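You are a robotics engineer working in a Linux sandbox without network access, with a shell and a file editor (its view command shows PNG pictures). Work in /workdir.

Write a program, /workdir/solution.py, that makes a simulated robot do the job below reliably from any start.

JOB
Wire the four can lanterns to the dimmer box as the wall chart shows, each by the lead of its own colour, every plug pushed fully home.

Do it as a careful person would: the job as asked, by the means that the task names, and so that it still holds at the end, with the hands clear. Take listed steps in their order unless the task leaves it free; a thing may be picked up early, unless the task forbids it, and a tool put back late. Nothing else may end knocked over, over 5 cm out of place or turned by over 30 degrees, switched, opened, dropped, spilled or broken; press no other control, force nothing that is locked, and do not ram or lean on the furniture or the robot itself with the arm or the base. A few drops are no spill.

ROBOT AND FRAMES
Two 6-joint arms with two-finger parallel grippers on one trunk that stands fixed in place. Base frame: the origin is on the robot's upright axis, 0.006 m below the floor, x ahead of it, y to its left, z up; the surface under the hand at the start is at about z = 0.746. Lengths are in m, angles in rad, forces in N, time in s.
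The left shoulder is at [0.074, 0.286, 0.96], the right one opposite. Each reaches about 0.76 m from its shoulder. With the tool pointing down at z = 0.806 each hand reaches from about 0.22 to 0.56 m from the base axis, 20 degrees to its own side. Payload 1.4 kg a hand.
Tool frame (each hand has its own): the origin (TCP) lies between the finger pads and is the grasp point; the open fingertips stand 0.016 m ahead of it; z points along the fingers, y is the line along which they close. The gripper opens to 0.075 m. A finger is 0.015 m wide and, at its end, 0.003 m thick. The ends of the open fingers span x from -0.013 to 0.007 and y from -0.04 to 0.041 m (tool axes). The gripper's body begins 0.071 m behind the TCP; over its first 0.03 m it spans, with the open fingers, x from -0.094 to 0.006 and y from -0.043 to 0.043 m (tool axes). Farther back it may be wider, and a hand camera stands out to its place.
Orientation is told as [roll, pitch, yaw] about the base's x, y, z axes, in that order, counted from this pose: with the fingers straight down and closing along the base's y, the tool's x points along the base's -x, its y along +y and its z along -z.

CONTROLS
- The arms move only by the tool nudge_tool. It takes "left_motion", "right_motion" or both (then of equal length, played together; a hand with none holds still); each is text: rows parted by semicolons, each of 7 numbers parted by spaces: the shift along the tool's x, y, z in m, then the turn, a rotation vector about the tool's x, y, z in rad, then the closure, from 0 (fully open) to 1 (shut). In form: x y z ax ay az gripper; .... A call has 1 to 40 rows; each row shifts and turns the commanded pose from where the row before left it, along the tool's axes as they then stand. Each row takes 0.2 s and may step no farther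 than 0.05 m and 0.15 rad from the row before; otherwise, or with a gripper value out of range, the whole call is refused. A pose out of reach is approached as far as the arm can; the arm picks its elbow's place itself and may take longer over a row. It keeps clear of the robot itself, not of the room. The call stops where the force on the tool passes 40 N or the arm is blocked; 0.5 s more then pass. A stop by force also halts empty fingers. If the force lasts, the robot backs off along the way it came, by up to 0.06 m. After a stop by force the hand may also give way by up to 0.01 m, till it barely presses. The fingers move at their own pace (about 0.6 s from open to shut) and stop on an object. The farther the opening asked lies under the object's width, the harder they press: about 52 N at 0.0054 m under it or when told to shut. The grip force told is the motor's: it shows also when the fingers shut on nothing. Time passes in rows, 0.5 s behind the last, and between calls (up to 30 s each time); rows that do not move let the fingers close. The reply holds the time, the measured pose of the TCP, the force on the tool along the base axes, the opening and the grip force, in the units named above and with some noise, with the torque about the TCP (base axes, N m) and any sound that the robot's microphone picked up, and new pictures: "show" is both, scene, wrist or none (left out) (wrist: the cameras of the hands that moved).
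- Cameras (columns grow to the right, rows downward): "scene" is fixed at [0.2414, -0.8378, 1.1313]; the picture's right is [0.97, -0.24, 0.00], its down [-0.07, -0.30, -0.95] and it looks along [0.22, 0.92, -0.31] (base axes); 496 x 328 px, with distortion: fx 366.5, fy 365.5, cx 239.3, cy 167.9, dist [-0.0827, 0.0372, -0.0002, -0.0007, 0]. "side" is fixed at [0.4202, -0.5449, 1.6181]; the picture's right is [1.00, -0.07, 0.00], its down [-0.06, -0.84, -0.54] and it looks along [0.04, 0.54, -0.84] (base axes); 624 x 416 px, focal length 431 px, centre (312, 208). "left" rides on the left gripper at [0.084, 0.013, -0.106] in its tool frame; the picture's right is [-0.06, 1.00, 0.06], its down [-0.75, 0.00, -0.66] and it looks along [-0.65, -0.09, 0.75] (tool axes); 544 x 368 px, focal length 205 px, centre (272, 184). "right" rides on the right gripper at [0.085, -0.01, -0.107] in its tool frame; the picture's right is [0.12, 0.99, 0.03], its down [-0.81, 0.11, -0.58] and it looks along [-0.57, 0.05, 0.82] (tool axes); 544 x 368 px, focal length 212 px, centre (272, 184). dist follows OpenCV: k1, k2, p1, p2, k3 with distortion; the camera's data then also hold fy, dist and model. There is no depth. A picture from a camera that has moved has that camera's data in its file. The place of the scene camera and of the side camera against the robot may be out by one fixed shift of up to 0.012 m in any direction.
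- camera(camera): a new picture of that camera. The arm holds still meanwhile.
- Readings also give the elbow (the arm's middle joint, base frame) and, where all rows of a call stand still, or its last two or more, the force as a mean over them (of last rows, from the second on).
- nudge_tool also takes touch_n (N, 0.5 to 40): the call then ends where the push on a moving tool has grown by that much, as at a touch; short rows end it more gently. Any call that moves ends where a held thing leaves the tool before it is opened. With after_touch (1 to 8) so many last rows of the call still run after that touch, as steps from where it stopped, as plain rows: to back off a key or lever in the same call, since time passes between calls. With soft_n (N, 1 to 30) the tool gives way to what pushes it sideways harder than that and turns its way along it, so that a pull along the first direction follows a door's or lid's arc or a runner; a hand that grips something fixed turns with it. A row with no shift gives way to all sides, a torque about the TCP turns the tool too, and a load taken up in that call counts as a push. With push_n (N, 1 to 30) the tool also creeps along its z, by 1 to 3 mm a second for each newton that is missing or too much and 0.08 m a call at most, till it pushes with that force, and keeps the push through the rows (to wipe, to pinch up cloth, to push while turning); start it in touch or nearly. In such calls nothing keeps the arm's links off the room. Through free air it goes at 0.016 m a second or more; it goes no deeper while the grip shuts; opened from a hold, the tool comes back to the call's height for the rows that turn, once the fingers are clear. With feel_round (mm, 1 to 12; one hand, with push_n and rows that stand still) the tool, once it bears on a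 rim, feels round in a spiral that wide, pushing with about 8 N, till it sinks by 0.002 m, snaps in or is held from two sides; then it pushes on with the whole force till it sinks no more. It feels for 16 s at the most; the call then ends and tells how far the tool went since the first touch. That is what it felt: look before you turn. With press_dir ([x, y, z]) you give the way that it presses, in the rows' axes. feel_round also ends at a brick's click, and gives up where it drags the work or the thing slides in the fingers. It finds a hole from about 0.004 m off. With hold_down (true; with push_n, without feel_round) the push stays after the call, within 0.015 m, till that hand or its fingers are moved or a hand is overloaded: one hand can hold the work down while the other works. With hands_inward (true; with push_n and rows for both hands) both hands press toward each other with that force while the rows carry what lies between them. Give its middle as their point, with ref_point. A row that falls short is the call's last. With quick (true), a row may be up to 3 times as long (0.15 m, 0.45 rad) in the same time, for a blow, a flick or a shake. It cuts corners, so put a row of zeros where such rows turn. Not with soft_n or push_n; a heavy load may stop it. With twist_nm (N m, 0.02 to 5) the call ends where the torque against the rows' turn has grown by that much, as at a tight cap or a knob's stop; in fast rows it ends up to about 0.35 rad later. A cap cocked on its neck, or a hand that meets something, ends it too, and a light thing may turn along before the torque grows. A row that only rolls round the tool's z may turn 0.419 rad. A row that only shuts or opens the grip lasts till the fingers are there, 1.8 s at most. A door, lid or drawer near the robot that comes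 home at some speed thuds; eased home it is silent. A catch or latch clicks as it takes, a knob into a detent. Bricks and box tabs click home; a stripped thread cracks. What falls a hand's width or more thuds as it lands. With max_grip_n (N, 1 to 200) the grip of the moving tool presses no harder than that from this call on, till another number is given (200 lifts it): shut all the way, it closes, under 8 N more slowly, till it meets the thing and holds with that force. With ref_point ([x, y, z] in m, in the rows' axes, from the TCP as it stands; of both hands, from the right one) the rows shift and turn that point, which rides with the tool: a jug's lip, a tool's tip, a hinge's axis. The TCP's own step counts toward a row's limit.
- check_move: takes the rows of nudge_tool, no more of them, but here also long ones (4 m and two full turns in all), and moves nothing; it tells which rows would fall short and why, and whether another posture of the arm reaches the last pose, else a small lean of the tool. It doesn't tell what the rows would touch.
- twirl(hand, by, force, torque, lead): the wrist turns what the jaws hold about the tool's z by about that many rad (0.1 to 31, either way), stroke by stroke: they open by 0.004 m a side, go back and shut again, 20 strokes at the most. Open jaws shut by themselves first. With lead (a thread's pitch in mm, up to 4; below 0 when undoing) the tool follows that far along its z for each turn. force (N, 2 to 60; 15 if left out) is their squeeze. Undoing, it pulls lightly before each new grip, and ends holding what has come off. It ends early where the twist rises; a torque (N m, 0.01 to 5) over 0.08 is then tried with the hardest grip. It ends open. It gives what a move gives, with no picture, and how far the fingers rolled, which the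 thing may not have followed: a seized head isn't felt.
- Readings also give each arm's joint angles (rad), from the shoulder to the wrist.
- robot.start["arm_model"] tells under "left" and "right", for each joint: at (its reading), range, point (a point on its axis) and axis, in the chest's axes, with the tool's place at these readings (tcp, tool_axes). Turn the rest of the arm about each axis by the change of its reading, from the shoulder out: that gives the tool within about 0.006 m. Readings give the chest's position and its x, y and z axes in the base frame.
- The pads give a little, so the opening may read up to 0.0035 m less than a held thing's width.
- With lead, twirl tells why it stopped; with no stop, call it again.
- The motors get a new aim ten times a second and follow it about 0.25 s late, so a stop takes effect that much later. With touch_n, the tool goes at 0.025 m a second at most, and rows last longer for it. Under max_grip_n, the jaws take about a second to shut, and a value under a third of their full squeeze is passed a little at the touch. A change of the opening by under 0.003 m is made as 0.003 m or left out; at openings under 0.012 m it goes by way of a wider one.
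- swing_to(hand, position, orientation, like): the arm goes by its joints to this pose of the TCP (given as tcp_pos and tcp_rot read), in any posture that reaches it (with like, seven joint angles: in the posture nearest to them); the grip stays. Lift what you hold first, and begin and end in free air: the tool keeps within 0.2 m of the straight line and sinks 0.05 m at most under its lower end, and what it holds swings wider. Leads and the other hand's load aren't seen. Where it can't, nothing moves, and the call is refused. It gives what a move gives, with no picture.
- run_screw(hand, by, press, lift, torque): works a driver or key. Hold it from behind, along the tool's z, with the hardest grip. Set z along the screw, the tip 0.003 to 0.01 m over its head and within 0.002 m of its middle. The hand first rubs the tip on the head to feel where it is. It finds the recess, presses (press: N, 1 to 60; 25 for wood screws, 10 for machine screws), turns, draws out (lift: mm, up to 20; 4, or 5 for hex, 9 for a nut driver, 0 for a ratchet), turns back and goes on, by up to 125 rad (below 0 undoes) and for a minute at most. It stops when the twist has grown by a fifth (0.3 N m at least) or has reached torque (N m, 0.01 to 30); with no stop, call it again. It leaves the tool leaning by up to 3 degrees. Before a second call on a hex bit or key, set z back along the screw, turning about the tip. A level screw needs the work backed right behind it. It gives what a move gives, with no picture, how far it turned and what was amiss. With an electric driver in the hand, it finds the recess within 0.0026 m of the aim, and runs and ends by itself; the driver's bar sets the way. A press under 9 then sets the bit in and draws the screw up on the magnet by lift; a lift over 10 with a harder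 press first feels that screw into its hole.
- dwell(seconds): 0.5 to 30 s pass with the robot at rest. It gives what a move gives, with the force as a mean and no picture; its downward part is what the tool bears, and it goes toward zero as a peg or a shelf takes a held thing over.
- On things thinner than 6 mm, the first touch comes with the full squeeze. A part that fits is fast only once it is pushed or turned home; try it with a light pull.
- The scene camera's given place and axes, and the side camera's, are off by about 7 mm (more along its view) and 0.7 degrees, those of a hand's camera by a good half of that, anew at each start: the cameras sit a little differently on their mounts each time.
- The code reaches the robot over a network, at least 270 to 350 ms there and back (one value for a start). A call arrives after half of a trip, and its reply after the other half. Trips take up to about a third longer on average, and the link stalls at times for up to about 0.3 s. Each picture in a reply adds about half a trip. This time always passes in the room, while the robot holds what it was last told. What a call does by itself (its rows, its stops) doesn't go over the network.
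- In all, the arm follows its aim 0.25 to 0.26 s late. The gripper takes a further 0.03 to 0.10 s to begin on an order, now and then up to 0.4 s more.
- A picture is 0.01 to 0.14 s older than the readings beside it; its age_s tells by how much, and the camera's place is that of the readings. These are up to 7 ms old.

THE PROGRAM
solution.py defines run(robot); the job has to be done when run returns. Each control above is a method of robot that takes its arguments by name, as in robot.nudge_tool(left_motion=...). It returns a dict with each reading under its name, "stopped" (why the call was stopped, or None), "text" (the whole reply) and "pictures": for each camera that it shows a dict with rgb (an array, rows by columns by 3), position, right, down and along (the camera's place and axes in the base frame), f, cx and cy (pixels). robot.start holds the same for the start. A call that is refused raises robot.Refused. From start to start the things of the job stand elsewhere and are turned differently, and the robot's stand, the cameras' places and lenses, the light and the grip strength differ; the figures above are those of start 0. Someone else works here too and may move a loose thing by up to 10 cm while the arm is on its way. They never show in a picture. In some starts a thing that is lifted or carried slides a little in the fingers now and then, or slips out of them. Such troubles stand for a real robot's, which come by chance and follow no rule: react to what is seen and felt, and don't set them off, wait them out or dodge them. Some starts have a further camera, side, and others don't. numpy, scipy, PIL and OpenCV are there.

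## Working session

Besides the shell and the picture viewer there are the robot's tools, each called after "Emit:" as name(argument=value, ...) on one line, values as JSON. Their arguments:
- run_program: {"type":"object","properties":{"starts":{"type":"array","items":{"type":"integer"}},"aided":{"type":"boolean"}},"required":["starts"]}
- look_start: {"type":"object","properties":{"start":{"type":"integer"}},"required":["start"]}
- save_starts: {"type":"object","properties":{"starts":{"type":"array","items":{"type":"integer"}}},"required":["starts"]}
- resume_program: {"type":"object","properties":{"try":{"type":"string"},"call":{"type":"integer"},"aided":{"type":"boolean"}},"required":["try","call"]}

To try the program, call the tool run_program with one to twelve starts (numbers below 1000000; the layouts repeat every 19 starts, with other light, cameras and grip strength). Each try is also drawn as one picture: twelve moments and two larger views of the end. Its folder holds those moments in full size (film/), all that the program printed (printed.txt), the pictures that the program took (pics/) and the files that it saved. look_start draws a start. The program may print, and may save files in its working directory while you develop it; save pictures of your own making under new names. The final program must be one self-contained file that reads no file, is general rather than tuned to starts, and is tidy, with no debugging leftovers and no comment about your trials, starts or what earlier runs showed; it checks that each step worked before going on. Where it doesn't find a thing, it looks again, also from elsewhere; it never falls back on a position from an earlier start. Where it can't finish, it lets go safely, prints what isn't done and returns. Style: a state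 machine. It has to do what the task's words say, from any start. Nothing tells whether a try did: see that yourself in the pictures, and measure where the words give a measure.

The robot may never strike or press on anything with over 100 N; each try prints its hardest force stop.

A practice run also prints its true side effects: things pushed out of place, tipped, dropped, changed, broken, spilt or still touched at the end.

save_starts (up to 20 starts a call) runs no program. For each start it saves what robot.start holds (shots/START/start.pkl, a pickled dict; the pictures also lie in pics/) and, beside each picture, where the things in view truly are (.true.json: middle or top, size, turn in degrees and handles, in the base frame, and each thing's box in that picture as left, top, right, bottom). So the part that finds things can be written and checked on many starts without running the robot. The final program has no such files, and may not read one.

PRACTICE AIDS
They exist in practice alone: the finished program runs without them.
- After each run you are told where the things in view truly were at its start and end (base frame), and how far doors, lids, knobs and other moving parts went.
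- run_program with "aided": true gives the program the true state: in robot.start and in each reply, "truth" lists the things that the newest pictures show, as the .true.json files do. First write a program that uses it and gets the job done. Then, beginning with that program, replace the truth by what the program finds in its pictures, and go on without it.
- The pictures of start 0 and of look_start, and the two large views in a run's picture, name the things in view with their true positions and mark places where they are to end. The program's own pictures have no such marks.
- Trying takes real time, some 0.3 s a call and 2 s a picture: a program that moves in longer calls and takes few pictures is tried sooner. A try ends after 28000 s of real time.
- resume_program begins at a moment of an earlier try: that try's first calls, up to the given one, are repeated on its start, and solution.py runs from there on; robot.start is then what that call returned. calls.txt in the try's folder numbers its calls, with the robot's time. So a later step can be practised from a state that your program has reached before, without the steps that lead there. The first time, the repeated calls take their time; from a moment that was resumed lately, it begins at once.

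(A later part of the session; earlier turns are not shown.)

```bash
cd /workdir; cat src/p7_machine*
```

```text
# ---------------------------------------------------------------- the state machine

# Where the right hand looks from (place, heading, lean); the left hand mirrors them.
REST = ((0.3, -0.43, 0.98), 0.35, 0.15)
OVERVIEWS = (((0.25, -0.21, 0.96), 0, -0.12), ((0.47, -0.24, 0.98), 1.2, 0.2), REST)
MORE_VIEWS = (((0.45, -0.36, 1.04), 0, 0.3), ((0.45, -0.14, 1.04), 0.1, 0.35), ((0.35, -0.13, 0.9), 0.1, 0.6))
SURVEY_VIEWS = (*MORE_VIEWS[:2], ((0.42, -0.16, 1.0), 0, 0.85), MORE_VIEWS[2], ((0.27, -0.17, 0.97), 0, 0), REST,
                ((0.33, -0.45, 0.92), 0.5, 0.45))
CHART_VIEWS = (((0.44, -0.1, 1.09), 0.05, 1.05), ((0.42, -0.25, 1.07), 0.1, 0.85), ((0.47, -0.05, 1.13), 0.2, 1.25))

# The push on a plug, onward and downward. The downward part keeps the socket's holder from sliding away;
# it grows late, since much of it cocks the plug between the fingers.
PUSHES = np.array([(3, 2), (4.5, 3.5), (6, 7), (8, 7.5), (10, 8.5), (12, 9.5), (14, 12), (16, 16), (18, 19)])
ASIDE = 0.003  # how much farther to one side the pin feels for a hole that it has missed
LAG = 0.015  # how far a lead may hold the hand back before it counts as snagged
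SLIM = 0.007  # the least opening that does not pinch a lead
SHORT, LOOSE = 0.0045, 0.012  # from what gap on a plug is not home even if it has snapped in, and not in at all
MOST_ERRANDS, MOST_SETBACKS = 45, 25


class State(Enum):
    SURVEY = auto()
    READ_CHART = auto()
    LOOK = auto()
    CHOOSE = auto()
    SHOVE_BOX = auto()
    LIFT_LANTERN = auto()
    PICK = auto()
    REGRIP = auto()
    LINE_UP = auto()
    FIND_HOLE = auto()
    PUSH_HOME = auto()
    BACK_OFF = auto()
    LAY = auto()
    LOWER = auto()
    LET_GO = auto()
    UNHOOK = auto()
    WITHDRAW = auto()
    RECOVER = auto()
    FINISH = auto()


def drawn_back(tool):
    return shift(0.02 * Z) @ tool @ shift(-0.015 * Z)


class Wiring:
    """The job. Each state is the method of its name, which checks its step and gives the next state."""

    def __init__(self, robot):
        self.robot, self.scene = robot, Scene(table=0.741)
        self.planner = Planner(self.scene)
        self.arms = {hand: Arm(robot, hand, self.scene) for hand in HANDS}
        self.errand = self.mouth = self.failed = None
        self.gripped = None  # the pose of what is held, in the tool's axes, as it was taken
        self.slides = []  # how far the pictures since have shown it to be from there
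        self.parting = None  # the tool's pose just clear of what it has let go
        self.snags, self.alarms = Counter(), Counter()
        self.setbacks = self.errands = self.fruitless = self.misses = self.aside = self.hooks = 0

    def run(self):
        state = State.SURVEY
        while state:
            try:
                state = getattr(self, state.name.lower())()
            except (Setback, self.robot.Refused) as setback:
                print(f"{state.name}: {setback}")
                self.failed, self.setbacks = state, self.setbacks + 1
                state = State.RECOVER if self.setbacks < MOST_SETBACKS + 5 else State.FINISH

    # -- moving and looking

    @property
    def arm(self):
        return self.arms[self.errand.hand]

    def view(self, arm):
        other = next(one for one in self.arms.values() if one is not arm)
        hulls = arm_hulls(other.hand, other.q, other.opening, self.scene.mounts[other.hand])
        picture = self.robot.camera(camera=arm.hand)["pictures"][arm.hand]
        return self.scene.set_camera(View(picture, arm.hand, arm.readings, arm.opening, hulls))

    def glance(self, loose=None, marks=0):
        """A view from the working hand. What is near must stand as before, the loose thing show so many marks."""
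        scene, view = self.scene, self.view(self.arm)
        scene.track([view], [], (0.025, 0.015), play=0.01)
        sightings = scene.track([view], [loose])
        for thing in scene.standing:
            near = length(thing.place - view.eye) < 0.3
            if near and thing.missing(sightings, 12, 0.4) and self.alarms[thing.whereabouts] < 2:
                self.alarms[thing.whereabouts] += 1
                raise Setback(f"the {thing} has been moved")
        if marks and len(loose.agreed(s for s in sightings if s.noise == MARK_NOISE)) < 2 * marks:
            raise Setback(f"the {loose} does not show its socket")
        return view

    def felt(self, view, pose):
        """A pose seen in the newest view, as the arm's own readings would have it."""
        return self.arm.tool @ np.linalg.inv(view.tool) @ pose

    def travel(self, arm, pose, stride=0.04, lag=None):
        """Brings an empty hand to a pose by a free way."""
        route = self.planner.route(arm.hand, arm.q, arm.solve(pose), arm.opening, self.scene.obstacles())
        arm.follow(route, stride, lag)

    def viewpoint(self, hand, spot):
        (x, y, z), heading, lean = spot
        return tool_pose((x, -SIDE[hand] * y, z), -SIDE[hand] * heading, lean)

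    def in_turn(self):
        """The arms, the one that is more in the other's way first."""
        return sorted(self.arms.values(), key=lambda arm: SIDE[arm.hand] * place_of(arm.tool)[1])

    def tour(self, spots):
        """Each hand in turn takes a picture from each spot and goes back to rest."""
        views = []
        for arm in self.in_turn():
            for spot in spots:
                self.travel(arm, self.viewpoint(arm.hand, spot))
                views.append(self.view(arm))
            self.rest(arm)
        return views

    def rest(self, arm):
        pose = self.viewpoint(arm.hand, REST)
        if length(place_of(pose - arm.tool)) > 0.03:
            self.travel(arm, pose)

    # -- holding

    @property
    def held(self):
        """The pose of what is held, in the tool's axes."""
        rise, pitch = np.median(self.slides[-3:] or [(0, 0)], 0)
        return self.gripped @ shift(rise * Z) @ turn("y", pitch)

    @property
    def holding(self):
        least, most = self.errand.thing.WIDTHS
        return least < self.arm.opening < most

    def check_hold(self, view=None):
        thing = self.errand.thing
        if not self.holding:
            raise Setback(f"the {thing} is not in the hand")
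        if view:
            slide = self.scene.held_plug(view, thing.colour, self.gripped)
            if slide is None:
                raise Setback(f"the {thing} is not held well")
            self.slides.append(slide)

    def close_in(self, pose):
        """Opens the hand, brings it to this pose near the errand's thing, and tells where that is."""
        scene, thing = self.scene, self.errand.thing
        self.arm.set_fingers(self.errand.opening)
        self.travel(self.arm, pose)
        view = self.glance(thing)
        if isinstance(thing, Plug):
            if not scene.follow_plug(view, thing):
                raise Setback(f"the {thing} is not where it was")
            if thing.sense(view, scene.hidden(view, thing)) < Plug.REVERSED:
                raise Setback(f"the {thing} lies the other way round")
        return self.felt(view, thing.pose)

    def grasp(self, pose, sink):
        """Brings the fingers down astride a plug or a lead, again if they land off it, and shuts them."""
        arm, errand = self.arm, self.errand
        target = shift(-sink * Z) @ pose @ errand.grip
        for _ in range(4):
            arm.move(shift(0.021 * Z) @ target, target, stride=0.01)
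            off = errand.grip @ np.linalg.inv(arm.tool) @ pose
            if (abs(place_of(off) - 0.0007 * X) < (0.004, errand.opening / 2 - 0.005, 0.0065)).all():
                break
            target = shift(0.7 * pose[:3, :2] @ place_of(off)[:2]) @ target
        else:
            raise Setback(f"the fingers do not get astride the {errand.thing}")
        self.shut(np.linalg.inv(errand.grip) @ shift(place_of(off) * X) @ turn("y", rotation_of(off)[1]))

    def shut(self, gripped):
        self.gripped, self.slides, self.scene.close_ups = gripped, [], []
        self.arm.set_fingers(0, self.errand.thing.SQUEEZE)
        self.check_hold()

    def carry(self, pose):
        """Brings what is held to a pose by a free way. A lead that has snagged before gets a harder tug."""
        scene, arm, thing = self.scene, self.arm, self.errand.thing
        floor, tether, lag = 0, None, None
        if not isinstance(thing, Lantern):
            floor, tether, lag = 0.025, scene.lead_from(thing)[-1], LAG * min(1 + self.snags[thing.colour], 4)
        route = self.planner.route(arm.hand, arm.q, arm.solve(pose), arm.opening, scene.obstacles(thing),
                                   apply(self.held, thing.footprint()), floor, tether)
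        self.snags[thing.colour] += 1
        arm.follow(route, 0.025, lag)
        self.snags[thing.colour] -= 1
        self.check_hold()

    # -- plugging

    @property
    def tip(self):
        return apply(self.held, Plug.TIP * self.scene.scale * X)

    def reached(self):
        """Where the held plug's tip is, in the axes of the socket's mouth."""
        return apply(np.linalg.inv(self.mouth) @ self.arm.tool, self.tip)

    def in_hole(self, within):
        _, aside, above = self.reached()
        return self.arm.snapped or above < 0.012 and np.hypot(aside, min(0, above)) < within

    def plug_at(self, ahead, above=0.0, twist=0.0):
        """The tool's pose that brings the held plug's tip so far ahead of and above the socket's mouth."""
        plug = plug_before(self.mouth, self.scene.scale, ahead, above, self.errand.roll + twist)
        return plug @ np.linalg.inv(self.held)

    def twist(self, before, after):
        """Rolls the plug to and fro where it is, while the push on it goes from one value to another."""
        ahead, *off = self.reached()
        poses = shift(self.mouth[:3, 1:3] @ off) @ self.plug_at(ahead, 0, TWIST * np.sin(np.arange(19) * np.pi / 3))
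        pushes = before + np.outer(np.arange(1, 20).clip(0, 4) / 4, after - before)
        self.arm.press(poses, self.tip, pushes @ [self.mouth[:3, 0], -Z])

    # -- the states

    def survey(self):
        scene = self.scene
        firsts = {hand: View(self.robot.start["pictures"][hand], hand, arm.readings, arm.opening, [])
                  for hand, arm in self.arms.items() if hand not in scene.mounts}
        scene.mounts.update({hand: first.mount for hand, first in firsts.items()})
        for arm in self.in_turn() if firsts else ():
            arm.reset_aim()
            self.rest(arm)
            scene.mounts[arm.hand] = true_mount([firsts[arm.hand], self.view(arm)])
            arm.set_fingers(0)
        if not scene.survey(self.tour(SURVEY_VIEWS)):
            raise Setback("the lanterns and the box were not all found")
        return State.LOOK if scene.chart else State.READ_CHART

    def read_chart(self):
        votes = np.zeros((4, 4))
        for spot in CHART_VIEWS:
            votes += sum(chart_votes(view, self.scene.table) for view in self.tour([spot]))
            (second, _), (first, order) = sorted((votes[range(4), order].sum(), order)
                                                 for order in itertools.permutations(range(4)))[-2:]
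            if first > second + 0.3:
                self.scene.chart = {colour: place + 1 for colour, place in zip(COLOURS, order)}
                print("The chart shows these outlets:", self.scene.chart)
                return State.LOOK
        raise Setback("the chart could not be read")

    def look(self):
        scene, views = self.scene, []
        for spots in (OVERVIEWS, MORE_VIEWS):
            views += self.tour(spots)
            settled, gaps = scene.update(views), scene.gaps(views)
            scene.seated = [socket for socket, gap in gaps.items() if gap < LOOSE]
            scene.shallow = {socket: gaps[socket] for socket in scene.seated
                             if gaps[socket] > (SHORT if socket in scene.snapped else 0)}
            scene.spot_plugs(views)
            doubt = self.failed or self.fruitless or scene.shallow or len(scene.seated) < len(gaps)
            if settled and not doubt and len(scene.plugs) == len(scene.pending):
                break
        scene.trace_leads(views)
        for arm in self.arms.values():
            arm.reset_aim()
        self.failed = None
        return State.CHOOSE

    def choose(self):
        scene = self.scene
        if not scene.undone or self.errands >= MOST_ERRANDS or self.setbacks >= MOST_SETBACKS:
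            return State.FINISH
        self.errand = errand = self.planner.next_errand()
        if not errand:
            self.fruitless += 1
            return State.LOOK if self.fruitless < 3 else State.FINISH
        self.errands += 1
        self.fruitless = self.misses = self.aside = self.hooks = 0
        if errand.thing in scene.standing:
            return State.SHOVE_BOX if errand.thing is scene.box else State.LIFT_LANTERN
        if errand.socket and errand.socket.mate in scene.seated:
            self.planner.balks[errand.socket.colour] += 1
        return State.REGRIP if errand.socket in scene.seated else State.PICK

    def shove_box(self):
        """Pushes high on the box's front, so that its front feet rise over the leads as it slides back."""
        arm, box, grip = self.arm, self.errand.thing, self.errand.grip
        self.planner.failures[box.colour] += 1
        far, pose = length(place_of(self.errand.goal) - box.place), self.close_in(box.pose @ BOX_APPROACH @ grip)
        arm.move(pose @ shift((-0.012, 0, -0.01)) @ grip, pose @ grip)
        touch = place_of(arm.tool)
        for push in range(4, 16):
            arm.press(pose[None] @ grip, FINGERTIPS, push * (pose[:3, 0] + 0.3 * Z))
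            if (place_of(arm.tool) - touch) @ pose[:3, 0] > 0.005:
                break
        path = pose @ shift(np.linspace(0 * X, (far - 0.02) * X, 16)) @ grip
        arm.press(path, FINGERTIPS, push * (pose[:3, 0] - 0.3 * Z))
        ahead, _, rise = place_of(np.linalg.inv(pose) @ arm.tool @ np.linalg.inv(grip))
        arm.move(*pose @ shift([(ahead - back, 0, rise - 0.022) for back in (0.028, 0.05)]) @ grip, stride=0.005)
        return State.LOOK

    def lift_lantern(self):
        arm, lantern, grip = self.arm, self.errand.thing, self.errand.grip
        self.planner.failures[lantern.colour] += 0.5
        pose = self.close_in(lantern.pose @ grip @ CAN_APPROACH)
        arm.move(pose @ grip @ shift(-0.05 * Z), pose @ grip)
        self.shut(np.linalg.inv(grip))
        self.gripped = np.linalg.inv(arm.tool) @ pose
        arm.bear(Lantern.WEIGHT)
        arm.move(shift(LIFT * Z) @ pose @ np.linalg.inv(self.held), stride=0.01)
        self.check_hold()
        self.planner.balks[lantern.colour] = 0
        return State.LAY

    def pick(self):
        arm, errand, thing = self.arm, self.errand, self.errand.thing
        attempt = thing.whereabouts, arm.hand
        self.planner.failures[attempt] += 0.5
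        pose = self.close_in(shift(HOVER * Z) @ thing.pose @ errand.skew @ errand.grip)
        self.grasp(level(place_of(pose), heading_of(pose)) @ errand.skew, sink=0.004)
        arm.move(shift(HOVER * Z) @ arm.tool, stride=0.02)
        self.check_hold(self.view(arm) if errand.socket else None)
        if not errand.socket:
            return State.LAY
        cost, roll = self.planner.entry(errand.socket, arm.hand, np.linalg.inv(self.held), thing)
        self.planner.failures[errand.socket, arm.hand] += np.isinf(cost)
        if np.isfinite(cost):
            errand.roll = roll
        elif length(rotation_of(self.held @ errand.grip)) > 0.15:
            raise Setback(f"the {thing} sits too awry in the hand")
        self.planner.failures[attempt] -= 0.5
        return State.LINE_UP

    def regrip(self):
        scene, errand, socket = self.scene, self.errand, self.errand.socket
        self.planner.failures[socket, errand.hand] += 0.5
        self.planner.regrips[socket, errand.hand] += 1
        pose = self.close_in(shift(HOVER * Z) @ errand.thing.pose @ errand.grip @ shift(-0.02 * Z))
        self.mouth = pose @ np.linalg.inv(errand.thing.pose) @ scene.socket_pose(socket)
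        self.grasp(level(place_of(pose), heading_of(self.mouth)) @ turn("x", errand.roll), sink=0)
        return State.PUSH_HOME

    def line_up(self):
        scene, arm, socket = self.scene, self.arm, self.errand.socket
        self.planner.failures[socket, arm.hand] += 0.15
        self.mouth, off = scene.socket_pose(socket), np.zeros(3)
        marks = 2 if socket.on_box else self.planner.failures[socket, arm.hand] < 0.2
        for stop in APPROACH:
            first = stop is APPROACH[0]
            (self.carry if first else arm.move)(self.plug_at(*stop))
            view = self.glance(scene.holder(socket), marks) if first else self.glance()
            self.check_hold(view)
            off = scene.socket_seen(view, socket, off)
            self.mouth = self.felt(view, shift(off) @ scene.socket_pose(socket)) @ shift(self.aside * Y)
        return State.FIND_HOLE

    def find_hole(self):
        """Draws the pin down the socket's face, swaying it lightly, so that it catches in the hole."""
        sway = np.append(np.resize([2.3, 2.3, -2.3, -2.3], 23), 0)
        self.arm.snapped = False
        self.scene.snapped.discard(self.errand.socket)
        self.arm.move(self.plug_at(0.002, 0.007))
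        self.arm.press(self.plug_at(0, np.linspace(0.007, -0.011, len(sway))), self.tip,
                       PUSHES[0, 0] * self.mouth[:3, 0] + np.outer(sway, self.mouth[:3, 1]))
        if self.in_hole(0.006):
            self.twist(*PUSHES[:2])
        return State.PUSH_HOME if self.in_hole(0.006) else State.BACK_OFF

    def push_home(self):
        """Pushes ever harder till the plug snaps in and once more after that, or till its holder slides."""
        scene, arm, socket = self.scene, self.arm, self.errand.socket
        scene.rolls[socket] = self.errand.roll + np.pi / 4 * (arm.opening > Plug.ON_EDGE)
        start = self.reached()[0]
        for before, after in itertools.pairwise(PUSHES[1:]):
            snapped = arm.snapped
            self.twist(before, after)
            if not (self.in_hole(0.013) or socket in scene.seated):
                del scene.rolls[socket]
                return State.BACK_OFF
            if snapped or self.reached()[0] > start + 0.014:
                break
        return State.LET_GO

    def back_off(self):
        arm = self.arm
        arm.bear(0)
        ahead, *off = self.reached()
        poses = self.plug_at(ahead - np.arange(1, 7) * 0.004, 0, np.resize([TWIST, -TWIST, 0], 6))
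        arm.move(*shift(self.mouth[:3, 1:3] @ off) @ poses)
        self.misses, self.aside = self.misses + 1, -ASIDE * np.sign(self.aside or off[0])
        if self.misses == 3:
            raise Setback(f"the {self.errand.thing} does not find its socket")
        return State.LINE_UP

    def lay(self):
        thing = self.errand.thing
        pose = self.errand.goal @ np.linalg.inv(self.held)
        self.carry(shift((LIFT if isinstance(thing, Lantern) else HOVER) * Z) @ pose)
        self.arm.move(shift(-0.005 * Z) @ pose, stride=0.01)
        return State.LET_GO

    def lower(self):
        """Brings what is held straight down as far as there is room."""
        scene, arm, thing = self.scene, self.arm, self.errand.thing
        drop = place_of(arm.tool @ self.held)[2] - scene.table - thing.rest + 0.004
        q = inverse(arm.hand, raised(np.linspace(0, -drop, 30), arm.tool)[:, 0])
        room = self.planner.room(arm.hand, q, arm.opening, scene.obstacles(thing), apply(self.held, thing.footprint()))
        arm.follow(q[np.minimum.accumulate(room) >= min(room[0], 0)], 0.015)
        return State.LET_GO

    def let_go(self):
        scene, arm, thing = self.scene, self.arm, self.errand.thing
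        holding = self.holding
        if arm.snapped:
            scene.snapped.add(self.errand.socket)
        arm.snapped = False
        arm.bear(0)
        pose, self.gripped = arm.tool @ self.held, None
        if holding:
            thing.pose = level((*place_of(pose)[:2], scene.table + thing.rest), heading_of(pose))
        scene.plugs = [plug for plug in scene.plugs if plug is not thing]
        if isinstance(thing, Lantern):
            arm.set_fingers(WIDEST)
            arm.move(arm.tool @ CAN_APPROACH)
            return State.LOOK
        arm.set_fingers(RELEASE)
        noosed, self.parting = arm.opening < RELEASE - 0.0012, drawn_back(arm.tool)
        arm.move(self.parting)
        return State.UNHOOK if noosed else State.WITHDRAW

    def unhook(self):
        """Sheds a lead that has wound round the fingers: they widen its noose, close, and slip out of it."""
        arm = self.arm
        self.hooks += 1
        if length(place_of(arm.tool - self.parting)) > LAG:
            self.travel(arm, self.parting)
        arm.set_fingers(RELEASE)
        arm.set_fingers(SLIM)
        arm.move(drawn_back(arm.tool), stride=0.005)
        return State.WITHDRAW

    def withdraw(self):
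        """Takes the empty hand up slowly, feeling whether a lead comes with it."""
        self.travel(self.arm, self.viewpoint(self.arm.hand, OVERVIEWS[0]), 0.014, LAG * max(self.hooks, 1))
        return State.LOOK

    def recover(self):
        """Frees the hand: a plug is left in its socket, all else is laid where it can be taken again."""
        scene, errand = self.scene, self.errand
        for arm in (arm for arm in self.arms.values() if not arm.weight):
            arm.reset_aim()
        if self.failed is State.WITHDRAW and self.hooks < 3:
            return State.UNHOOK
        if self.gripped is None:
            return State.FINISH if self.setbacks >= MOST_SETBACKS else State.LOOK if scene.chart else State.SURVEY
        empty = self.arm.opening < Piece.WIDTHS[0]
        if empty or errand.socket in scene.seated or self.failed in (State.PUSH_HOME, State.LOWER, State.LET_GO):
            return State.LET_GO
        if self.failed in (State.PICK, State.LAY) or not self.holding or not errand.socket:
            return State.LOWER
        scene.leads[errand.thing.colour] = scene.drape(errand.thing, self.arm.tool @ self.held)
        source, errand.thing.pose = errand.thing.pose, self.arm.tool @ self.held
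        berth = self.planner.carrying([errand], *self.planner.berths(errand.thing))
        self.errand = berth or replace(errand, goal=source, socket=None)
        return State.LAY

    def finish(self):
        for arm in self.in_turn():
            try:
                arm.set_fingers(max(RELEASE, min(arm.opening + 0.015, WIDEST)))
                self.rest(arm)
            except (Setback, self.robot.Refused) as setback:
                print(f"The {arm.hand} hand is not clear: {setback}")
        for socket in self.scene.undone:
            print(f"Not done: the {socket.colour} lead is not home in the {'box' if socket.on_box else 'lantern'}.")
        if not self.scene.undone:
            print("All four lanterns are wired.")


def run(robot):
    Wiring(robot).run()
```

```bash
cd /workdir; cat src/p4_scene*
```

```text
# ---------------------------------------------------------------- the scene, as the pictures tell it


class Plan:
    """A grid over the table top, seen from above."""

    LOW, HIGH = np.array([0.15, -0.62]), np.array([0.78, 0.62])

    def __init__(self, cell):
        x, y = np.mgrid[self.LOW[0]:self.HIGH[0]:cell, self.LOW[1]:self.HIGH[1]:cell]
        self.cell, self.spots = cell, np.dstack([x, y, 0 * x])

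    def read(self, grid, points):
        return sample(grid, ((points[..., :2] - self.LOW) / self.cell)[..., ::-1])

    def cell_of(self, point):
        return length(self.spots - point).argmin()

    def ways_from(self, tolls, point):
        """The least cost of getting from a point to each cell, and the cell before it on that way."""
        cells, flat = np.arange(tolls.size).reshape(tolls.shape)[1:-1, 1:-1].ravel(), tolls.ravel()
        steps = np.array([(0, 1), (1, -1), (1, 0), (1, 1)])
        here, there = np.broadcast_arrays(cells[:, None], cells[:, None] + steps @ (tolls.shape[1], 1))
        costs = (flat[here] + flat[there]) / 2 * length(steps) * self.cell
        graph = sparse.csr_matrix((costs.ravel(), (here.ravel(), there.ravel())), (tolls.size, tolls.size))
        return sparse.csgraph.dijkstra(graph, directed=False, indices=self.cell_of(point), return_predecessors=True)

    def way(self, tolls, point, cell):
        """The cells along the cheapest way from a point to a cell."""
        (_, before), cells = self.ways_from(tolls, point), [cell]
        while before[cells[-1]] >= 0:
            cells.append(before[cells[-1]])
        return cells[::-1]

    def steps(self, cells):
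        return np.diff(ndimage.gaussian_filter1d(self.spots.reshape(-1, 3)[cells], 3, axis=0, mode="nearest"), axis=0)

    def way_by(self, tolls, ends, cell):
        """The smoothest way from one end to a cell and, if there are two ends, on by another way to the second."""
        loops = []
        for first, second in itertools.permutations(ends, 2):
            out, used = self.way(tolls, first, cell), np.zeros(tolls.shape)
            used.flat[out] = 1
            loops.append(out + self.way(tolls + 4 * widen(used, 2), second, cell)[-2::-1])
        return min(loops or [self.way(tolls, ends[0], cell)],
                   key=lambda cells: (np.diff(self.steps(cells), axis=0) ** 2).sum())

    def thread(self, tolls, seen, ends, long):
        """The cells along a lead this long. If the way between its ends is shorter, it goes by the farthest seen."""
        direct = self.way(tolls, ends[0], self.cell_of(ends[-1]))
        if length(self.steps(direct)).sum() < 0.8 * long:
            far = np.array([length(self.spots - end).ravel() for end in ends])
            costs = sum(self.ways_from(tolls, end)[0].clip(0, 99) for end in ends)
            for doubt in np.array([0.06, 0.12, 0.18]) * len(ends):
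                gains = seen.ravel() * (far.min(0) > 0.045) * (far.sum(0) - doubt * costs)
                cells = self.way_by(tolls, ends, gains.argmax())
                if gains.max() > 0 and length(self.steps(cells)).sum() < 1.05 * long:
                    return cells
        return direct

    def blend(self, views, images, hiddens, height):
        """The images laid on a level plane, each counting the more the nearer and steeper it looks."""
        spots, total, weights = (self.spots + height * Z).astype(np.float32), 0, 0.02
        for view, image, hidden in zip(views, images, hiddens):
            pixels, above = view.project(spots), max(view.eye[2] - height, 0)
            weight = sample(~hidden, pixels) * (0.1 * above / length(spots - view.eye) ** 3) ** 1.5
            total, weights = total + sample(image, pixels) * weight[..., None], weights + weight[..., None]
        return total / weights


class Socket(NamedTuple):
    colour: str
    on_box: bool

    @property
    def mate(self):
        """The socket for the other end of the same lead."""
        return Socket(self.colour, not self.on_box)


SOCKETS = [Socket(colour, on_box) for colour in COLOURS for on_box in (False, True)]
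LEAD_LENGTH, LEAD_STEP = 0.415, 0.004


class Scene:
    """Where everything is, and how each arm's readings differ from the truth."""

    def __init__(self, table):
        self.table, self.scale, self.chart = table, 1.0, {}
        self.rolls = {}  # the sockets that have been given their plugs, and how each plug was rolled
        self.seated = []  # those that still hold them
        self.snapped = set()  # those in which they were heard to snap in
        self.shallow = {}  # those whose plugs are not home, and by how much
        self.offsets = {hand: np.zeros(6) for hand in HANDS}
        self.skews = {hand: np.zeros(3) for hand in HANDS}
        self.mounts, self.lanterns, self.box, self.plugs = {}, {}, None, []
        self.leads = {}  # points along each lead, from one plug to the other
        self.close_ups = []  # near views of plugs, since which nothing has been moved

    @property
    def standing(self):
        return [*([self.box] if self.box else []), *self.lanterns.values()]

    @property
    def pending(self):
        return [socket for socket in SOCKETS if socket not in self.seated]

    @property
    def undone(self):
        return [*self.pending, *self.shallow]

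    def sockets_for(self, thing):
        return [socket for socket in self.pending if socket.colour == thing.colour]

    def holder(self, socket):
        return self.box if socket.on_box else self.lanterns[socket.colour]

    def socket_pose(self, socket):
        return self.holder(socket).socket(self.chart[socket.colour])

    def plug_in(self, socket):
        """The plug as it sits in this socket when it is home."""
        pose = self.socket_pose(socket) @ shift((Plug.PIN - Plug.TIP) * self.scale * X)
        plug = Plug(socket.colour, pose @ turn("x", wrap(4 * self.rolls.get(socket, 0)) / 4), self.scale)
        plug.known, plug.leeway = pose, NEARBY
        plug.rest, plug.up = plug.place[2] - self.table, plug.pose[:3, 2]
        return plug

    def obstacles(self, *without):
        """Everything on the table, but for these things and the plugs in these sockets."""
        seated = [self.plug_in(one) for one in self.seated if one not in without and self.holder(one) not in without]
        return [thing for thing in self.standing + self.plugs + seated if thing not in without]

    def with_lantern(self, colour, pose):
        """The scene as it would be with a lantern elsewhere, or without it."""
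        other = copy.copy(self)
        other.lanterns = {key: one for key, one in self.lanterns.items() if key != colour}
        if pose is not None:
            other.lanterns[colour] = Lantern(colour, pose, self.scale)
        return other

    def span(self, colour):
        """How far a lead must reach from socket to socket, passing in front of what stands between them."""
        ends = np.array([apply(self.socket_pose(Socket(colour, end)), -0.05 * X)[:2] for end in (False, True)])
        right, left = ends[np.argsort(ends[:, 1])]
        feet = np.vstack([apply(one.pose, one.footprint(0.004))[:, :2] for one in self.standing])
        front = np.interp(feet[:, 1], (right[1], left[1]), (right[0], left[0]), -1, -1)
        hull = cv2.convexHull(np.float32([*ends, *feet[feet[:, 0] < front]]))
        return cv2.arcLength(hull, True) - length(left - right)

    def havens(self):
        """Where the box's top must go for its feet to be off the leads under it; nothing if it is clear of them."""
        depth, width = np.multiply(Box.SOLIDS[0][:2], self.scale)
        x, y, _ = apply(np.linalg.inv(self.box.pose), self.other_leads(None)).T
        deep = (x + depth)[(abs(y) < width + 0.002) & (x < depth)].max(initial=0)
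        return [] if deep < 0.004 or self.rolls else [Box("box", self.box.pose @ shift((deep + 0.032) * X), self.scale)]

    def plugs_of(self, colour):
        return [one for one in self.obstacles() if isinstance(one, Plug) and one.colour == colour]

    def lead_from(self, thing):
        """The points of a thing's lead, beginning at its own end."""
        lead = self.leads[thing.colour]
        return min(lead, lead[::-1], key=lambda points: length(points[0] - thing.end))

    def other_leads(self, colour):
        return np.vstack([9 * X] + [lead for other, lead in self.leads.items() if other != colour])

    def loose_ends(self):
        """The loose plugs, and the last piece that is seen of each lead whose second plug was not found."""
        return self.plugs + [Piece(colour, shift(lead[-1]), self.scale, lead[-1])
                             for colour, lead in self.leads.items() if len(self.plugs_of(colour)) < 2
                             and any(socket.colour == colour and socket not in self.rolls for socket in SOCKETS)]

    def pieces(self, end):
        """Pieces of a lead, ever farther from one of its ends and pointing to it, and how far along each is."""
        lead = self.lead_from(end)
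        for i in range(5, len(lead) - 25, 3):
            place, (x, y, _) = np.maximum(lead[i], (-1, -1, self.table + Piece.REST)), lead[i - 2] - lead[i + 2]
            yield Piece(end.colour, level(place, np.arctan2(y, x)), self.scale, lead[0]), i * LEAD_STEP

    def drape(self, plug, pose):
        """How a lead would about lie if this plug of it were brought to a pose."""
        lead = self.lead_from(plug)
        start, ways = apply(pose, -Plug.TAIL * X), np.array([-pose[:3, 0], unit(lead[-8:][0] - lead[-1])])
        t = np.linspace(0, 1, int(LEAD_LENGTH / LEAD_STEP))[:, None]
        for first, second in np.arange(0.05, 0.35, 0.02)[:, None, None] * ways:
            curve = start + (lead[-1] - start) * t * t * (3 - 2 * t) + 3 * t * (1 - t) * ((1 - t) * first + t * second)
            if length(np.diff(curve, axis=0)).sum() > LEAD_LENGTH * self.scale:
                break
        return curve

    def set_camera(self, view):
        view.mount = spin(self.skews[view.hand], 0.014 * Z) @ self.mounts[view.hand]
        view.tool, view.pivots, view.axes = chain(view.hand, view.joints + self.offsets[view.hand] + view.play)
        view.pose = view.tool @ view.mount
        return view

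    def hidden(self, view, thing=None):
        """The pixels in which the thing, or else the table, is covered by the hand, by what stands or by a lead."""
        nearer, covered = self.standing, view.robot_mask()
        if isinstance(thing, Plug):
            sight = np.linspace(view.eye, thing.place, 60)[:-3]
            nearer = [other for other in nearer if other.distance(sight).min() < 0.01]
            covered |= view.coloured & ~widen(view.masks[thing.colour], 1)
        elif thing:
            far = length(thing.place - view.eye)
            nearer = [one for one in nearer if one.colour != thing.colour and length(one.place - view.eye) < far]
        return covered | widen(view.cover(hull for other in nearer for hull in other.hulls()), 1)

    def adjust(self, sightings, calibrate=False, play=0.004, rounds=4):
        """Fits the things, and if asked the arms, the table and the scale too, to the sightings."""
        views, things = [list(dict.fromkeys(part)) for part in zip(*[(s.view, s.thing) for s in sightings])]
        blocks, size = {}, 0
        for key, count in [(key, 6) for key in views + things] + [(hand, 9) for hand in HANDS] + [("room", 2)]:
            blocks[key], size = slice(size, size + count), size + count
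        free = size if calibrate else size - 20
        for _ in range(rounds):
            rows, errors = [], []

            def expect(key, error, noise):
                rows.append(np.zeros((len(error), size)))
                rows[-1][:, blocks[key]] = np.diag(1 / np.broadcast_to(noise, len(error)))
                errors.append(np.divide(error, noise))

            for s in sightings:
                world, error = apply(s.thing.frame, s.points), s.errors()
                depth, across = s.view.depth(world)[:, None], s.normals @ s.view.pose[:3, :2].T
                aside = (across * (world - s.view.eye)).sum(1, keepdims=True)
                pull = s.view.focal / depth * (across - aside / depth * s.view.pose[:3, 2])
                joints = -np.einsum("ijk,ik->ij", np.cross(s.view.axes, world[:, None] - s.view.pivots), pull)
                skew = -np.cross(world - apply(s.view.tool, 0.014 * Z), pull) @ s.view.tool[:3, :3]
                row = np.zeros((len(error), size))
                row[:, blocks[s.thing]] = np.hstack([pull, np.cross(world - s.thing.place, pull)])
                row[:, blocks[s.view]] = joints
                row[:, blocks[s.view.hand]] = np.hstack([joints, skew])
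                row[:, -1] = (pull * (world - s.thing.place)).sum(1)
                weight = 1 / np.hypot(s.noise, error / 2)
                rows.append(row * weight[:, None])
                errors.append(error * weight)
            for thing in things:
                expect(thing, *thing.doubt(self.table))
                rows[-1][2, -2] = -1 / thing.GIVE[0]
            for view in views:
                expect(view, -view.play, play)
            for hand in HANDS:
                expect(hand, -np.r_[self.offsets[hand], self.skews[hand]], np.repeat([0.015, 0.035, 0.006], 3))
            expect("room", [0, 1 - self.scale], [0.01, 0.03])

            step = np.zeros(size)
            matrix = np.vstack(rows)[:, :free]
            step[:free] = np.linalg.solve(matrix.T @ matrix, matrix.T @ np.concatenate(errors))
            self.table, self.scale = self.table + step[-2], self.scale + step[-1]
            for hand in HANDS:
                self.offsets[hand] += step[blocks[hand]][:6]
                self.skews[hand] += step[blocks[hand]][6:]
            for thing in things:
                move = step[blocks[thing]]
                thing.pose, thing.scale = shift(move[:3]) @ spin(move[3:], thing.place) @ thing.pose, self.scale
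            for view in views:
                view.play += step[blocks[view]]
                self.set_camera(view)

    def sightings(self, views, things, reach):
        return [s for view in views for thing in things for s in thing.sightings(view, reach, self.hidden(view, thing))]

    def refine(self, views, things, reaches, **options):
        """Looks for the things' edges and marks ever more narrowly, fits them, and tells what was seen."""
        for reach in reaches:
            sightings = self.sightings(views, things, reach)
            if not sightings:
                break
            self.adjust(sightings, **options)
        return sightings

    def spot_lantern(self, colour, views):
        """The sightings of a can that stands where the most views show one of this colour."""
        middle = np.mean(Lantern.PAINT) * Z
        spots = [(view, place - 0.024 * unit((view.eye - place) * (1, 1, 0)), pixel, area) for view in views
                 for place, pixel, area in view.blobs(view.masks[colour], self.table + middle[2], 0.012)
                 if 0.0016 < area < 0.01 and (Plan.LOW < place[:2]).all() and (place[:2] < Plan.HIGH).all()]
< truncated lines 282-299 >
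...tern.RING.middle + np.vstack([circle * r for r in (0.002, 0.009, 0.0165)]))
        plugs = apply(frames, Lantern.RING.middle - 0.014 * X + CORNERS * (0.008, 0.003, 0.003))
        ring_score, edge_score, edge_count = trust * np.cos(headings - lantern.heading), 0, 10
        for view in views:
            shown = ~(self.hidden(view, lantern) | widen(view.cover(lantern.hulls()[1:]), 1))
            clear, light = shown & ~widen(view.coloured, 2), np.log(view.grey + 10)
            pixels = view.project(rings)
            hole, ring, face = sample(light, pixels).reshape(-1, 3, 12).transpose(1, 0, 2)
            contrast = np.minimum(np.percentile(ring - face, 30, axis=1), 2 * (ring - hole).mean(1))
            facing = -(unit(view.eye - rings[:, 0]) * frames[:, :3, 0]).sum(1)
            uncovered = sample(clear, pixels).mean(1) > 0.85
            ring_score += uncovered * (facing - 0.25).clip(0) * (contrast - 0.08).clip(-0.08)
            if Socket(lantern.colour, False) in self.rolls:
                plugged = sample(shown & view.masks[lantern.colour], view.project(plugs)).mean(1)
                ring_score += 0.3 * (facing > 0) * plugged ** 2
            pixels = view.project(edges)
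            across = unit(view.project(edges + alongs * 0.001) - pixels)[..., ::-1] * (1.5, -1.5)
            eyes = apply(np.linalg.inv(frames), view.eye)[:, None] - points - 0.0315 * Z
            seen = np.einsum("jkl,ijl->ijk", normals, eyes).max(2) > 0
            seen &= (sample(clear, pixels) > 0.9) & view.inside(pixels)
            steps = abs(sample(light, pixels + across) - sample(light, pixels - across))
            edge_score += (seen * steps.clip(0, 0.3)).sum(1)
            edge_count += seen.sum(1)
        edge_score /= edge_count
        return level(lantern.place, headings[np.argmax(ring_score + edge_score / (edge_score.max() + 1e-6))])

    def spot_box(self, views):
        """The box's pose, found by the row of digits on its top; None if they are not seen."""
        plan = Plan(0.002)
        ink = [1 - view.grey / (ndimage.grey_closing(view.grey, 9) + 1) for view in views]
        hiddens = [view.robot_mask() | widen(view.coloured, 3) for view in views]
        picture = plan.blend(views, [one[..., None] for one in ink], hiddens, self.table + Box.HEIGHT * self.scale)
        picture = picture[..., 0].astype(np.float32)
        spots, best, pose = (plan.spots[:81, :81] - plan.spots[40, 40]) / self.scale, 0.4, None
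        shade = np.prod([digit_print(n, ((2.5 - n) * Box.PITCH - spots[..., 1]) / 0.0238, spots[..., 0] / 0.0238)
                         for n in STROKES], 0)
        strip = (abs(spots[..., 0]) < 0.02) & (abs(spots[..., 1]) < 0.075)
        print_ = ndimage.gaussian_filter(1 - shade, 0.8)
        print_ = unit(((print_ - print_[strip].mean()) * strip).ravel()).reshape(strip.shape)
        for heading in np.radians(np.arange(-111, 112, 3)):
            pixels = (apply(turn("z", -heading), spots * self.scale) / plan.cell + 40)[..., 1::-1]
            turned, flat = sample(print_, pixels), sample(strip, pixels)
            match, mean, power = (cv2.filter2D(image, -1, kernel) for image, kernel in
                                  ((picture, turned), (picture, flat), (picture ** 2, flat)))
            likeness = match / np.sqrt((power - mean ** 2 / flat.sum()).clip(0) + 0.5)
            if likeness.max() > best:
                best, place = likeness.max(), plan.spots.reshape(-1, 3)[likeness.argmax()] + self.table * Z
                pose = level(place, heading) @ shift(0.0289 * self.scale * X)
        return pose

    def spot_plugs(self, views):
        """Finds the plugs that lie on the table."""
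        plan = Plan(0.001)
        images = [np.dstack([view.masks[colour] for colour in COLOURS]) for view in views]
        coloured = [one.hulls()[-1] for one in (*self.lanterns.values(), *map(self.plug_in, self.seated))]
        hiddens = [self.hidden(view) | widen(view.cover(coloured), 4) for view in views]
        maps = plan.blend(views, images, hiddens, self.table + Plug.REST)
        maps /= 1 - 0.8 * (maps.sum(2, keepdims=True) - maps)
        inner = [(x, y, 0) for x in np.linspace(-0.01, 0.01, 5) for y in (-0.0035, 0, 0.0035)]
        outer = [(x, y, 0) for x in np.linspace(-0.022, 0.014, 7) for y in (-0.011, 0.011)]
        tail = np.outer(np.linspace(-0.018, -0.03, 5), X)
        tries = level(np.array(list(itertools.product(*[np.arange(-3, 4) * 0.0015] * 2, [0])))[:, None],
                      np.radians(np.arange(0, 360, 6))).reshape(-1, 4, 4)
        self.plugs = []
        for colour, grid in zip(COLOURS, np.moveaxis(maps, 2, 0)):
            grid = np.ascontiguousarray(grid, np.float32)
            mass, found = cv2.GaussianBlur(grid, (0, 0), 6), []
            for place in plan.spots[(mass > 0.42) & (mass == ndimage.maximum_filter(mass, 25))]:
                poses = shift(place + (self.table + Plug.REST) * Z) @ tries
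                body, beside, behind, ahead = (plan.read(grid, apply(poses, part)).mean(1)
                                               for part in (inner, outer, tail, -tail))
                scores = body - 0.6 * beside + 0.3 * (behind - ahead)
                found.append((scores.max(), Plug(colour, poses[scores.argmax()], self.scale)))
            found.sort(key=lambda one: -one[0])
            loose = sum(socket.colour == colour for socket in self.pending)
            self.plugs += [plug for score, plug in found[:loose] if score > 0.7]
        self.refine(views, self.standing + self.plugs, (0.005, 0.003))
        for plug in self.plugs:
            if sum(plug.sense(view, self.hidden(view, plug)) for view in views + self.close_ups) < Plug.REVERSED:
                plug.pose = plug.pose @ turn("z", np.pi)

    def trace_leads(self, views):
        """Follows each lead from plug to plug, or as far as it is seen, along where the views agree on it."""
        plan, heights = Plan(0.003), np.arange(0.002, 0.08, 0.006)
        spots, total, weights = np.float32(plan.spots + np.outer(self.table + heights, Z)[:, None, None]), 6, 2
        for view in views:
            traces, pixels = np.dstack(list(view.traces())), view.project(spots)
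            cans = widen(view.cover(one.hulls()[1] for one in self.lanterns.values()), 4)
            gaps = ndimage.distance_transform_edt(~traces | cans[..., None], (1, 1, 9))
            gaps = np.minimum(gaps, np.where(self.hidden(view) | traces.any(2), 3, 5)[..., None])
            weight = sample(~view.robot_mask(), pixels)[..., None] / length(spots - view.eye)[..., None] ** 2
            total, weights = total + sample(gaps, pixels) * weight, weights + weight
        covered = np.min([one.distance(spots[0]) for one in self.standing], 0) < 0
        self.leads = {}
        for colour, misfit in zip(COLOURS, np.moveaxis(total / weights, 3, 0) + 4 * heights[:, None, None]):
            ends = [plug.end * (1, 1, 0) for plug in self.plugs_of(colour)]
            if not ends:
                continue
            handled = any(socket.colour == colour for socket in self.rolls)
            tolls = 1 + misfit.min(0) ** 2 + 2 * handled * covered
            cells = plan.thread(tolls, misfit.min(0) < 1.3, ends, LEAD_LENGTH * self.scale)
            levels = ndimage.median_filter(misfit.argmin(0).ravel()[cells], 9)
            way = ndimage.gaussian_filter1d(spots.reshape(len(heights), -1, 3)[levels, cells], 2, axis=0)
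            along = np.cumsum(length(np.diff(way[:, :2], axis=0, prepend=way[:1, :2])))
            self.leads[colour] = np.transpose([np.interp(np.arange(0, along[-1] + LEAD_STEP, LEAD_STEP), along, part)
                                               for part in way.T])

    def survey(self, views):
        """Calibrates the arms and finds everything from scratch. Tells whether all that stands was found."""
        for view in views:
            self.set_camera(view)
        for _ in range(2):
            sightings = [self.spot_lantern(colour, views) for colour in COLOURS]
            if not all(sightings):
                return False
            self.adjust(sum(sightings, []), calibrate=True, rounds=8)
        self.lanterns = {some[0].thing.colour: some[0].thing for some in sightings}
        self.refine(views, self.lanterns.values(), (0.012, 0.006), calibrate=True)
        pose = self.spot_box(views)
        if pose is None:
            return False
        self.box = Box("box", pose, self.scale)
        for colour, can in self.lanterns.items():
            self.lanterns[colour] = Lantern(colour, self.faced(can, views, 0.02), self.scale)
        self.refine(views, self.standing, (0.006,), calibrate=True)
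        self.spot_plugs(views)
        return self.box.confirmed(self.refine(views, self.standing + self.plugs, (0.006, 0.004), calibrate=True))

    def track(self, views, loose, reaches=(0.01, 0.004), **options):
        """Fits new views to what stands, letting the loose things shift a little, and tells what was seen."""
        for thing in self.standing:
            thing.expect(NEARBY if thing in loose else UNMOVED)
        return self.refine(views, self.standing, reaches, **options)

    def follow_plug(self, view, plug):
        """Fits a plug to a close view of it. Tells whether it is seen there."""
        shifts = np.array(list(itertools.product(*[np.arange(-8, 9) * 0.0025] * 2, [0])))
        body = apply(shift(shifts) @ plug.frame, np.vstack([CORNERS * Plug.HALF * part for part in (0.3, 0.75)]))
        fill = sample(view.masks[plug.colour] & ~self.hidden(view), view.project(body)).mean(1)
        if plug in self.plugs:
            plug.pose = shift(shifts[np.argmax(fill - 2 * np.sqrt(length(shifts)))]) @ plug.pose
        plug.expect(NEARBY)
        self.close_ups.append(view)
        sightings = self.refine([view], [*self.standing, plug], (0.008, 0.004, 0.002))
        return len(plug.agreed(sightings)) >= 6 and not plug.missing(sightings, 0, 0.4)

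    def support(self, views, thing, pose):
        """How well the views agree with a thing and its plugs if it is fitted from this pose on, and where it ends."""
        thing.pose = pose
        for _ in range(2):
            self.track(views, [thing])
        parts = [thing, *(self.plug_in(socket) for socket in self.rolls if self.holder(socket) is thing)]
        sightings = self.sightings(views, parts, 0.004)
        return sum(len(part.agreed(sightings)) for part in parts) - sum(s.missed for s in sightings) / 2, thing.pose

    def other_pose(self, views, thing, lost):
        """Where a thing that is lost may stand instead, and which way a lantern may face."""
        if thing is self.box:
            return self.spot_box(views) if lost else None
        for found in self.spot_lantern(thing.colour, views)[:1] if lost else ():
            self.refine(views, [found.thing], (0.02, 0.012, 0.006), play=0.002)
            thing = Can(thing.colour, level(found.thing.place, thing.heading), self.scale)
        return self.faced(thing, views, 0.1)

    def update(self, views):
        """Follows what stands in new views, finding it anew if need be. Tells whether all is seen where it was."""
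        before = np.array([thing.pose for thing in self.standing])
        sightings = self.track(views, self.standing)
        lost = [thing for thing in self.standing if not thing.confirmed(sightings)]
        for thing, known in zip(self.standing, before):
            other = self.other_pose(views, thing, thing in lost)
            others = [other] if other is not None and apart(other, thing.pose, 0.01, 0.15) else []
            if others or apart(known, thing.pose, 0.003, 0.04):
                fits = [self.support(views, thing, pose) for pose in (thing.pose, *others)]
                _, thing.pose = max(fits, key=lambda fit: fit[0])
        return not (lost or apart(before, [thing.pose for thing in self.standing], 0.015, 0.12).any())

    def gaps(self, views):
        """How far each plug that was put into a socket stands out from home; infinite where it is gone."""
        plugs = {socket: self.plug_in(socket) for socket in self.rolls}
        sightings = self.refine(views, [*self.standing, *plugs.values()], (0.007, 0.003))
        return {socket: np.inf if plug.missing(sightings, 13, 0.3)
                else -apply(np.linalg.inv(self.plug_in(socket).pose), plug.place)[0] for socket, plug in plugs.items()}

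    def held_plug(self, view, colour, expected):
        """How much higher and more pitched than expected the held plug is; None if it is not there."""
        frame = view.tool @ expected
        eye = apply(np.linalg.inv(frame), view.eye)
        heights = np.arange(-0.03, 0.03, 0.0002)
        rises, pitches = np.mgrid[-0.008:0.008:0.0002, -0.4:0.4:0.01]
        poses = shift(rises[..., None] * Z) @ turn("y", pitches)
        corners = apply(poses, list(itertools.product((-1, 1), [0], (-1, 1))) * Plug.HALF * self.scale) - eye
        outline = eye[2] - eye[0] * corners[..., 2] / corners[..., 0]
        score = -0.4 * np.log1p((pitches / 0.05) ** 2) - 0.2 * np.log1p((rises / 0.002) ** 2)
        can = view.cover(self.lanterns[colour].hulls()[1:])
        for side, edge, half, share in ((1, outline.max(-1), 0.003, 50), (-1, outline.min(-1), 0.005, 75)):
            columns = np.linspace(-half, half, 11) + side * Plug.HALF[0] * eye[1] / abs(eye[0])
            pixels = view.project(apply(frame, heights[:, None, None] * Z + columns[:, None] * Y))
            light = np.log(sample(view.image, pixels) + 12)
            tinge = np.tanh(sample(view.tinge(colour), pixels).clip(0) / 0.15)
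            sharp = length(np.roll(light, 2, 0) - np.roll(light, -2, 0))
            ending = np.roll(tinge, 9 * side, 0) - np.roll(tinge, -9 * side, 0)
            evidence = sharp / (ndimage.maximum_filter(sharp, (13, 1)) + 0.06) * (0.8 + 1.2 * ending)
            evidence[sample(can, pixels) > 0] = 1.3
            score += np.interp(edge, heights, np.percentile(evidence, share, axis=1))
        best = np.unravel_index(score.argmax(), score.shape)
        tail = apply(frame @ poses[best], CORNERS * (0.003, 0.002, 0.002) - 0.017 * X)
        there = sample((view.tinge(colour) > 0.7 * HUES[colour][2]) | view.coloured, view.project(tail)).mean() > 0.6
        return (rises[best], pitches[best]) if there else None

    def socket_seen(self, view, socket, before):
        """The shift of a socket's mouth from where its holder's model has it; the one before if it is covered."""
        holder, pose = self.holder(socket), self.socket_pose(socket)
        mark = holder.marks(self.chart[socket.colour])[0]
        pixel, likeness = view.find_mark(mark, holder.frame, 0.003, self.hidden(view, holder) | widen(view.coloured, 1))
        if likeness < 0.72:
            return before
        ray = view.rays(pixel)
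        return view.eye + ray * ((place_of(pose) - view.eye) @ pose[:3, 0]) / (ray @ pose[:3, 0]) - place_of(pose)
```

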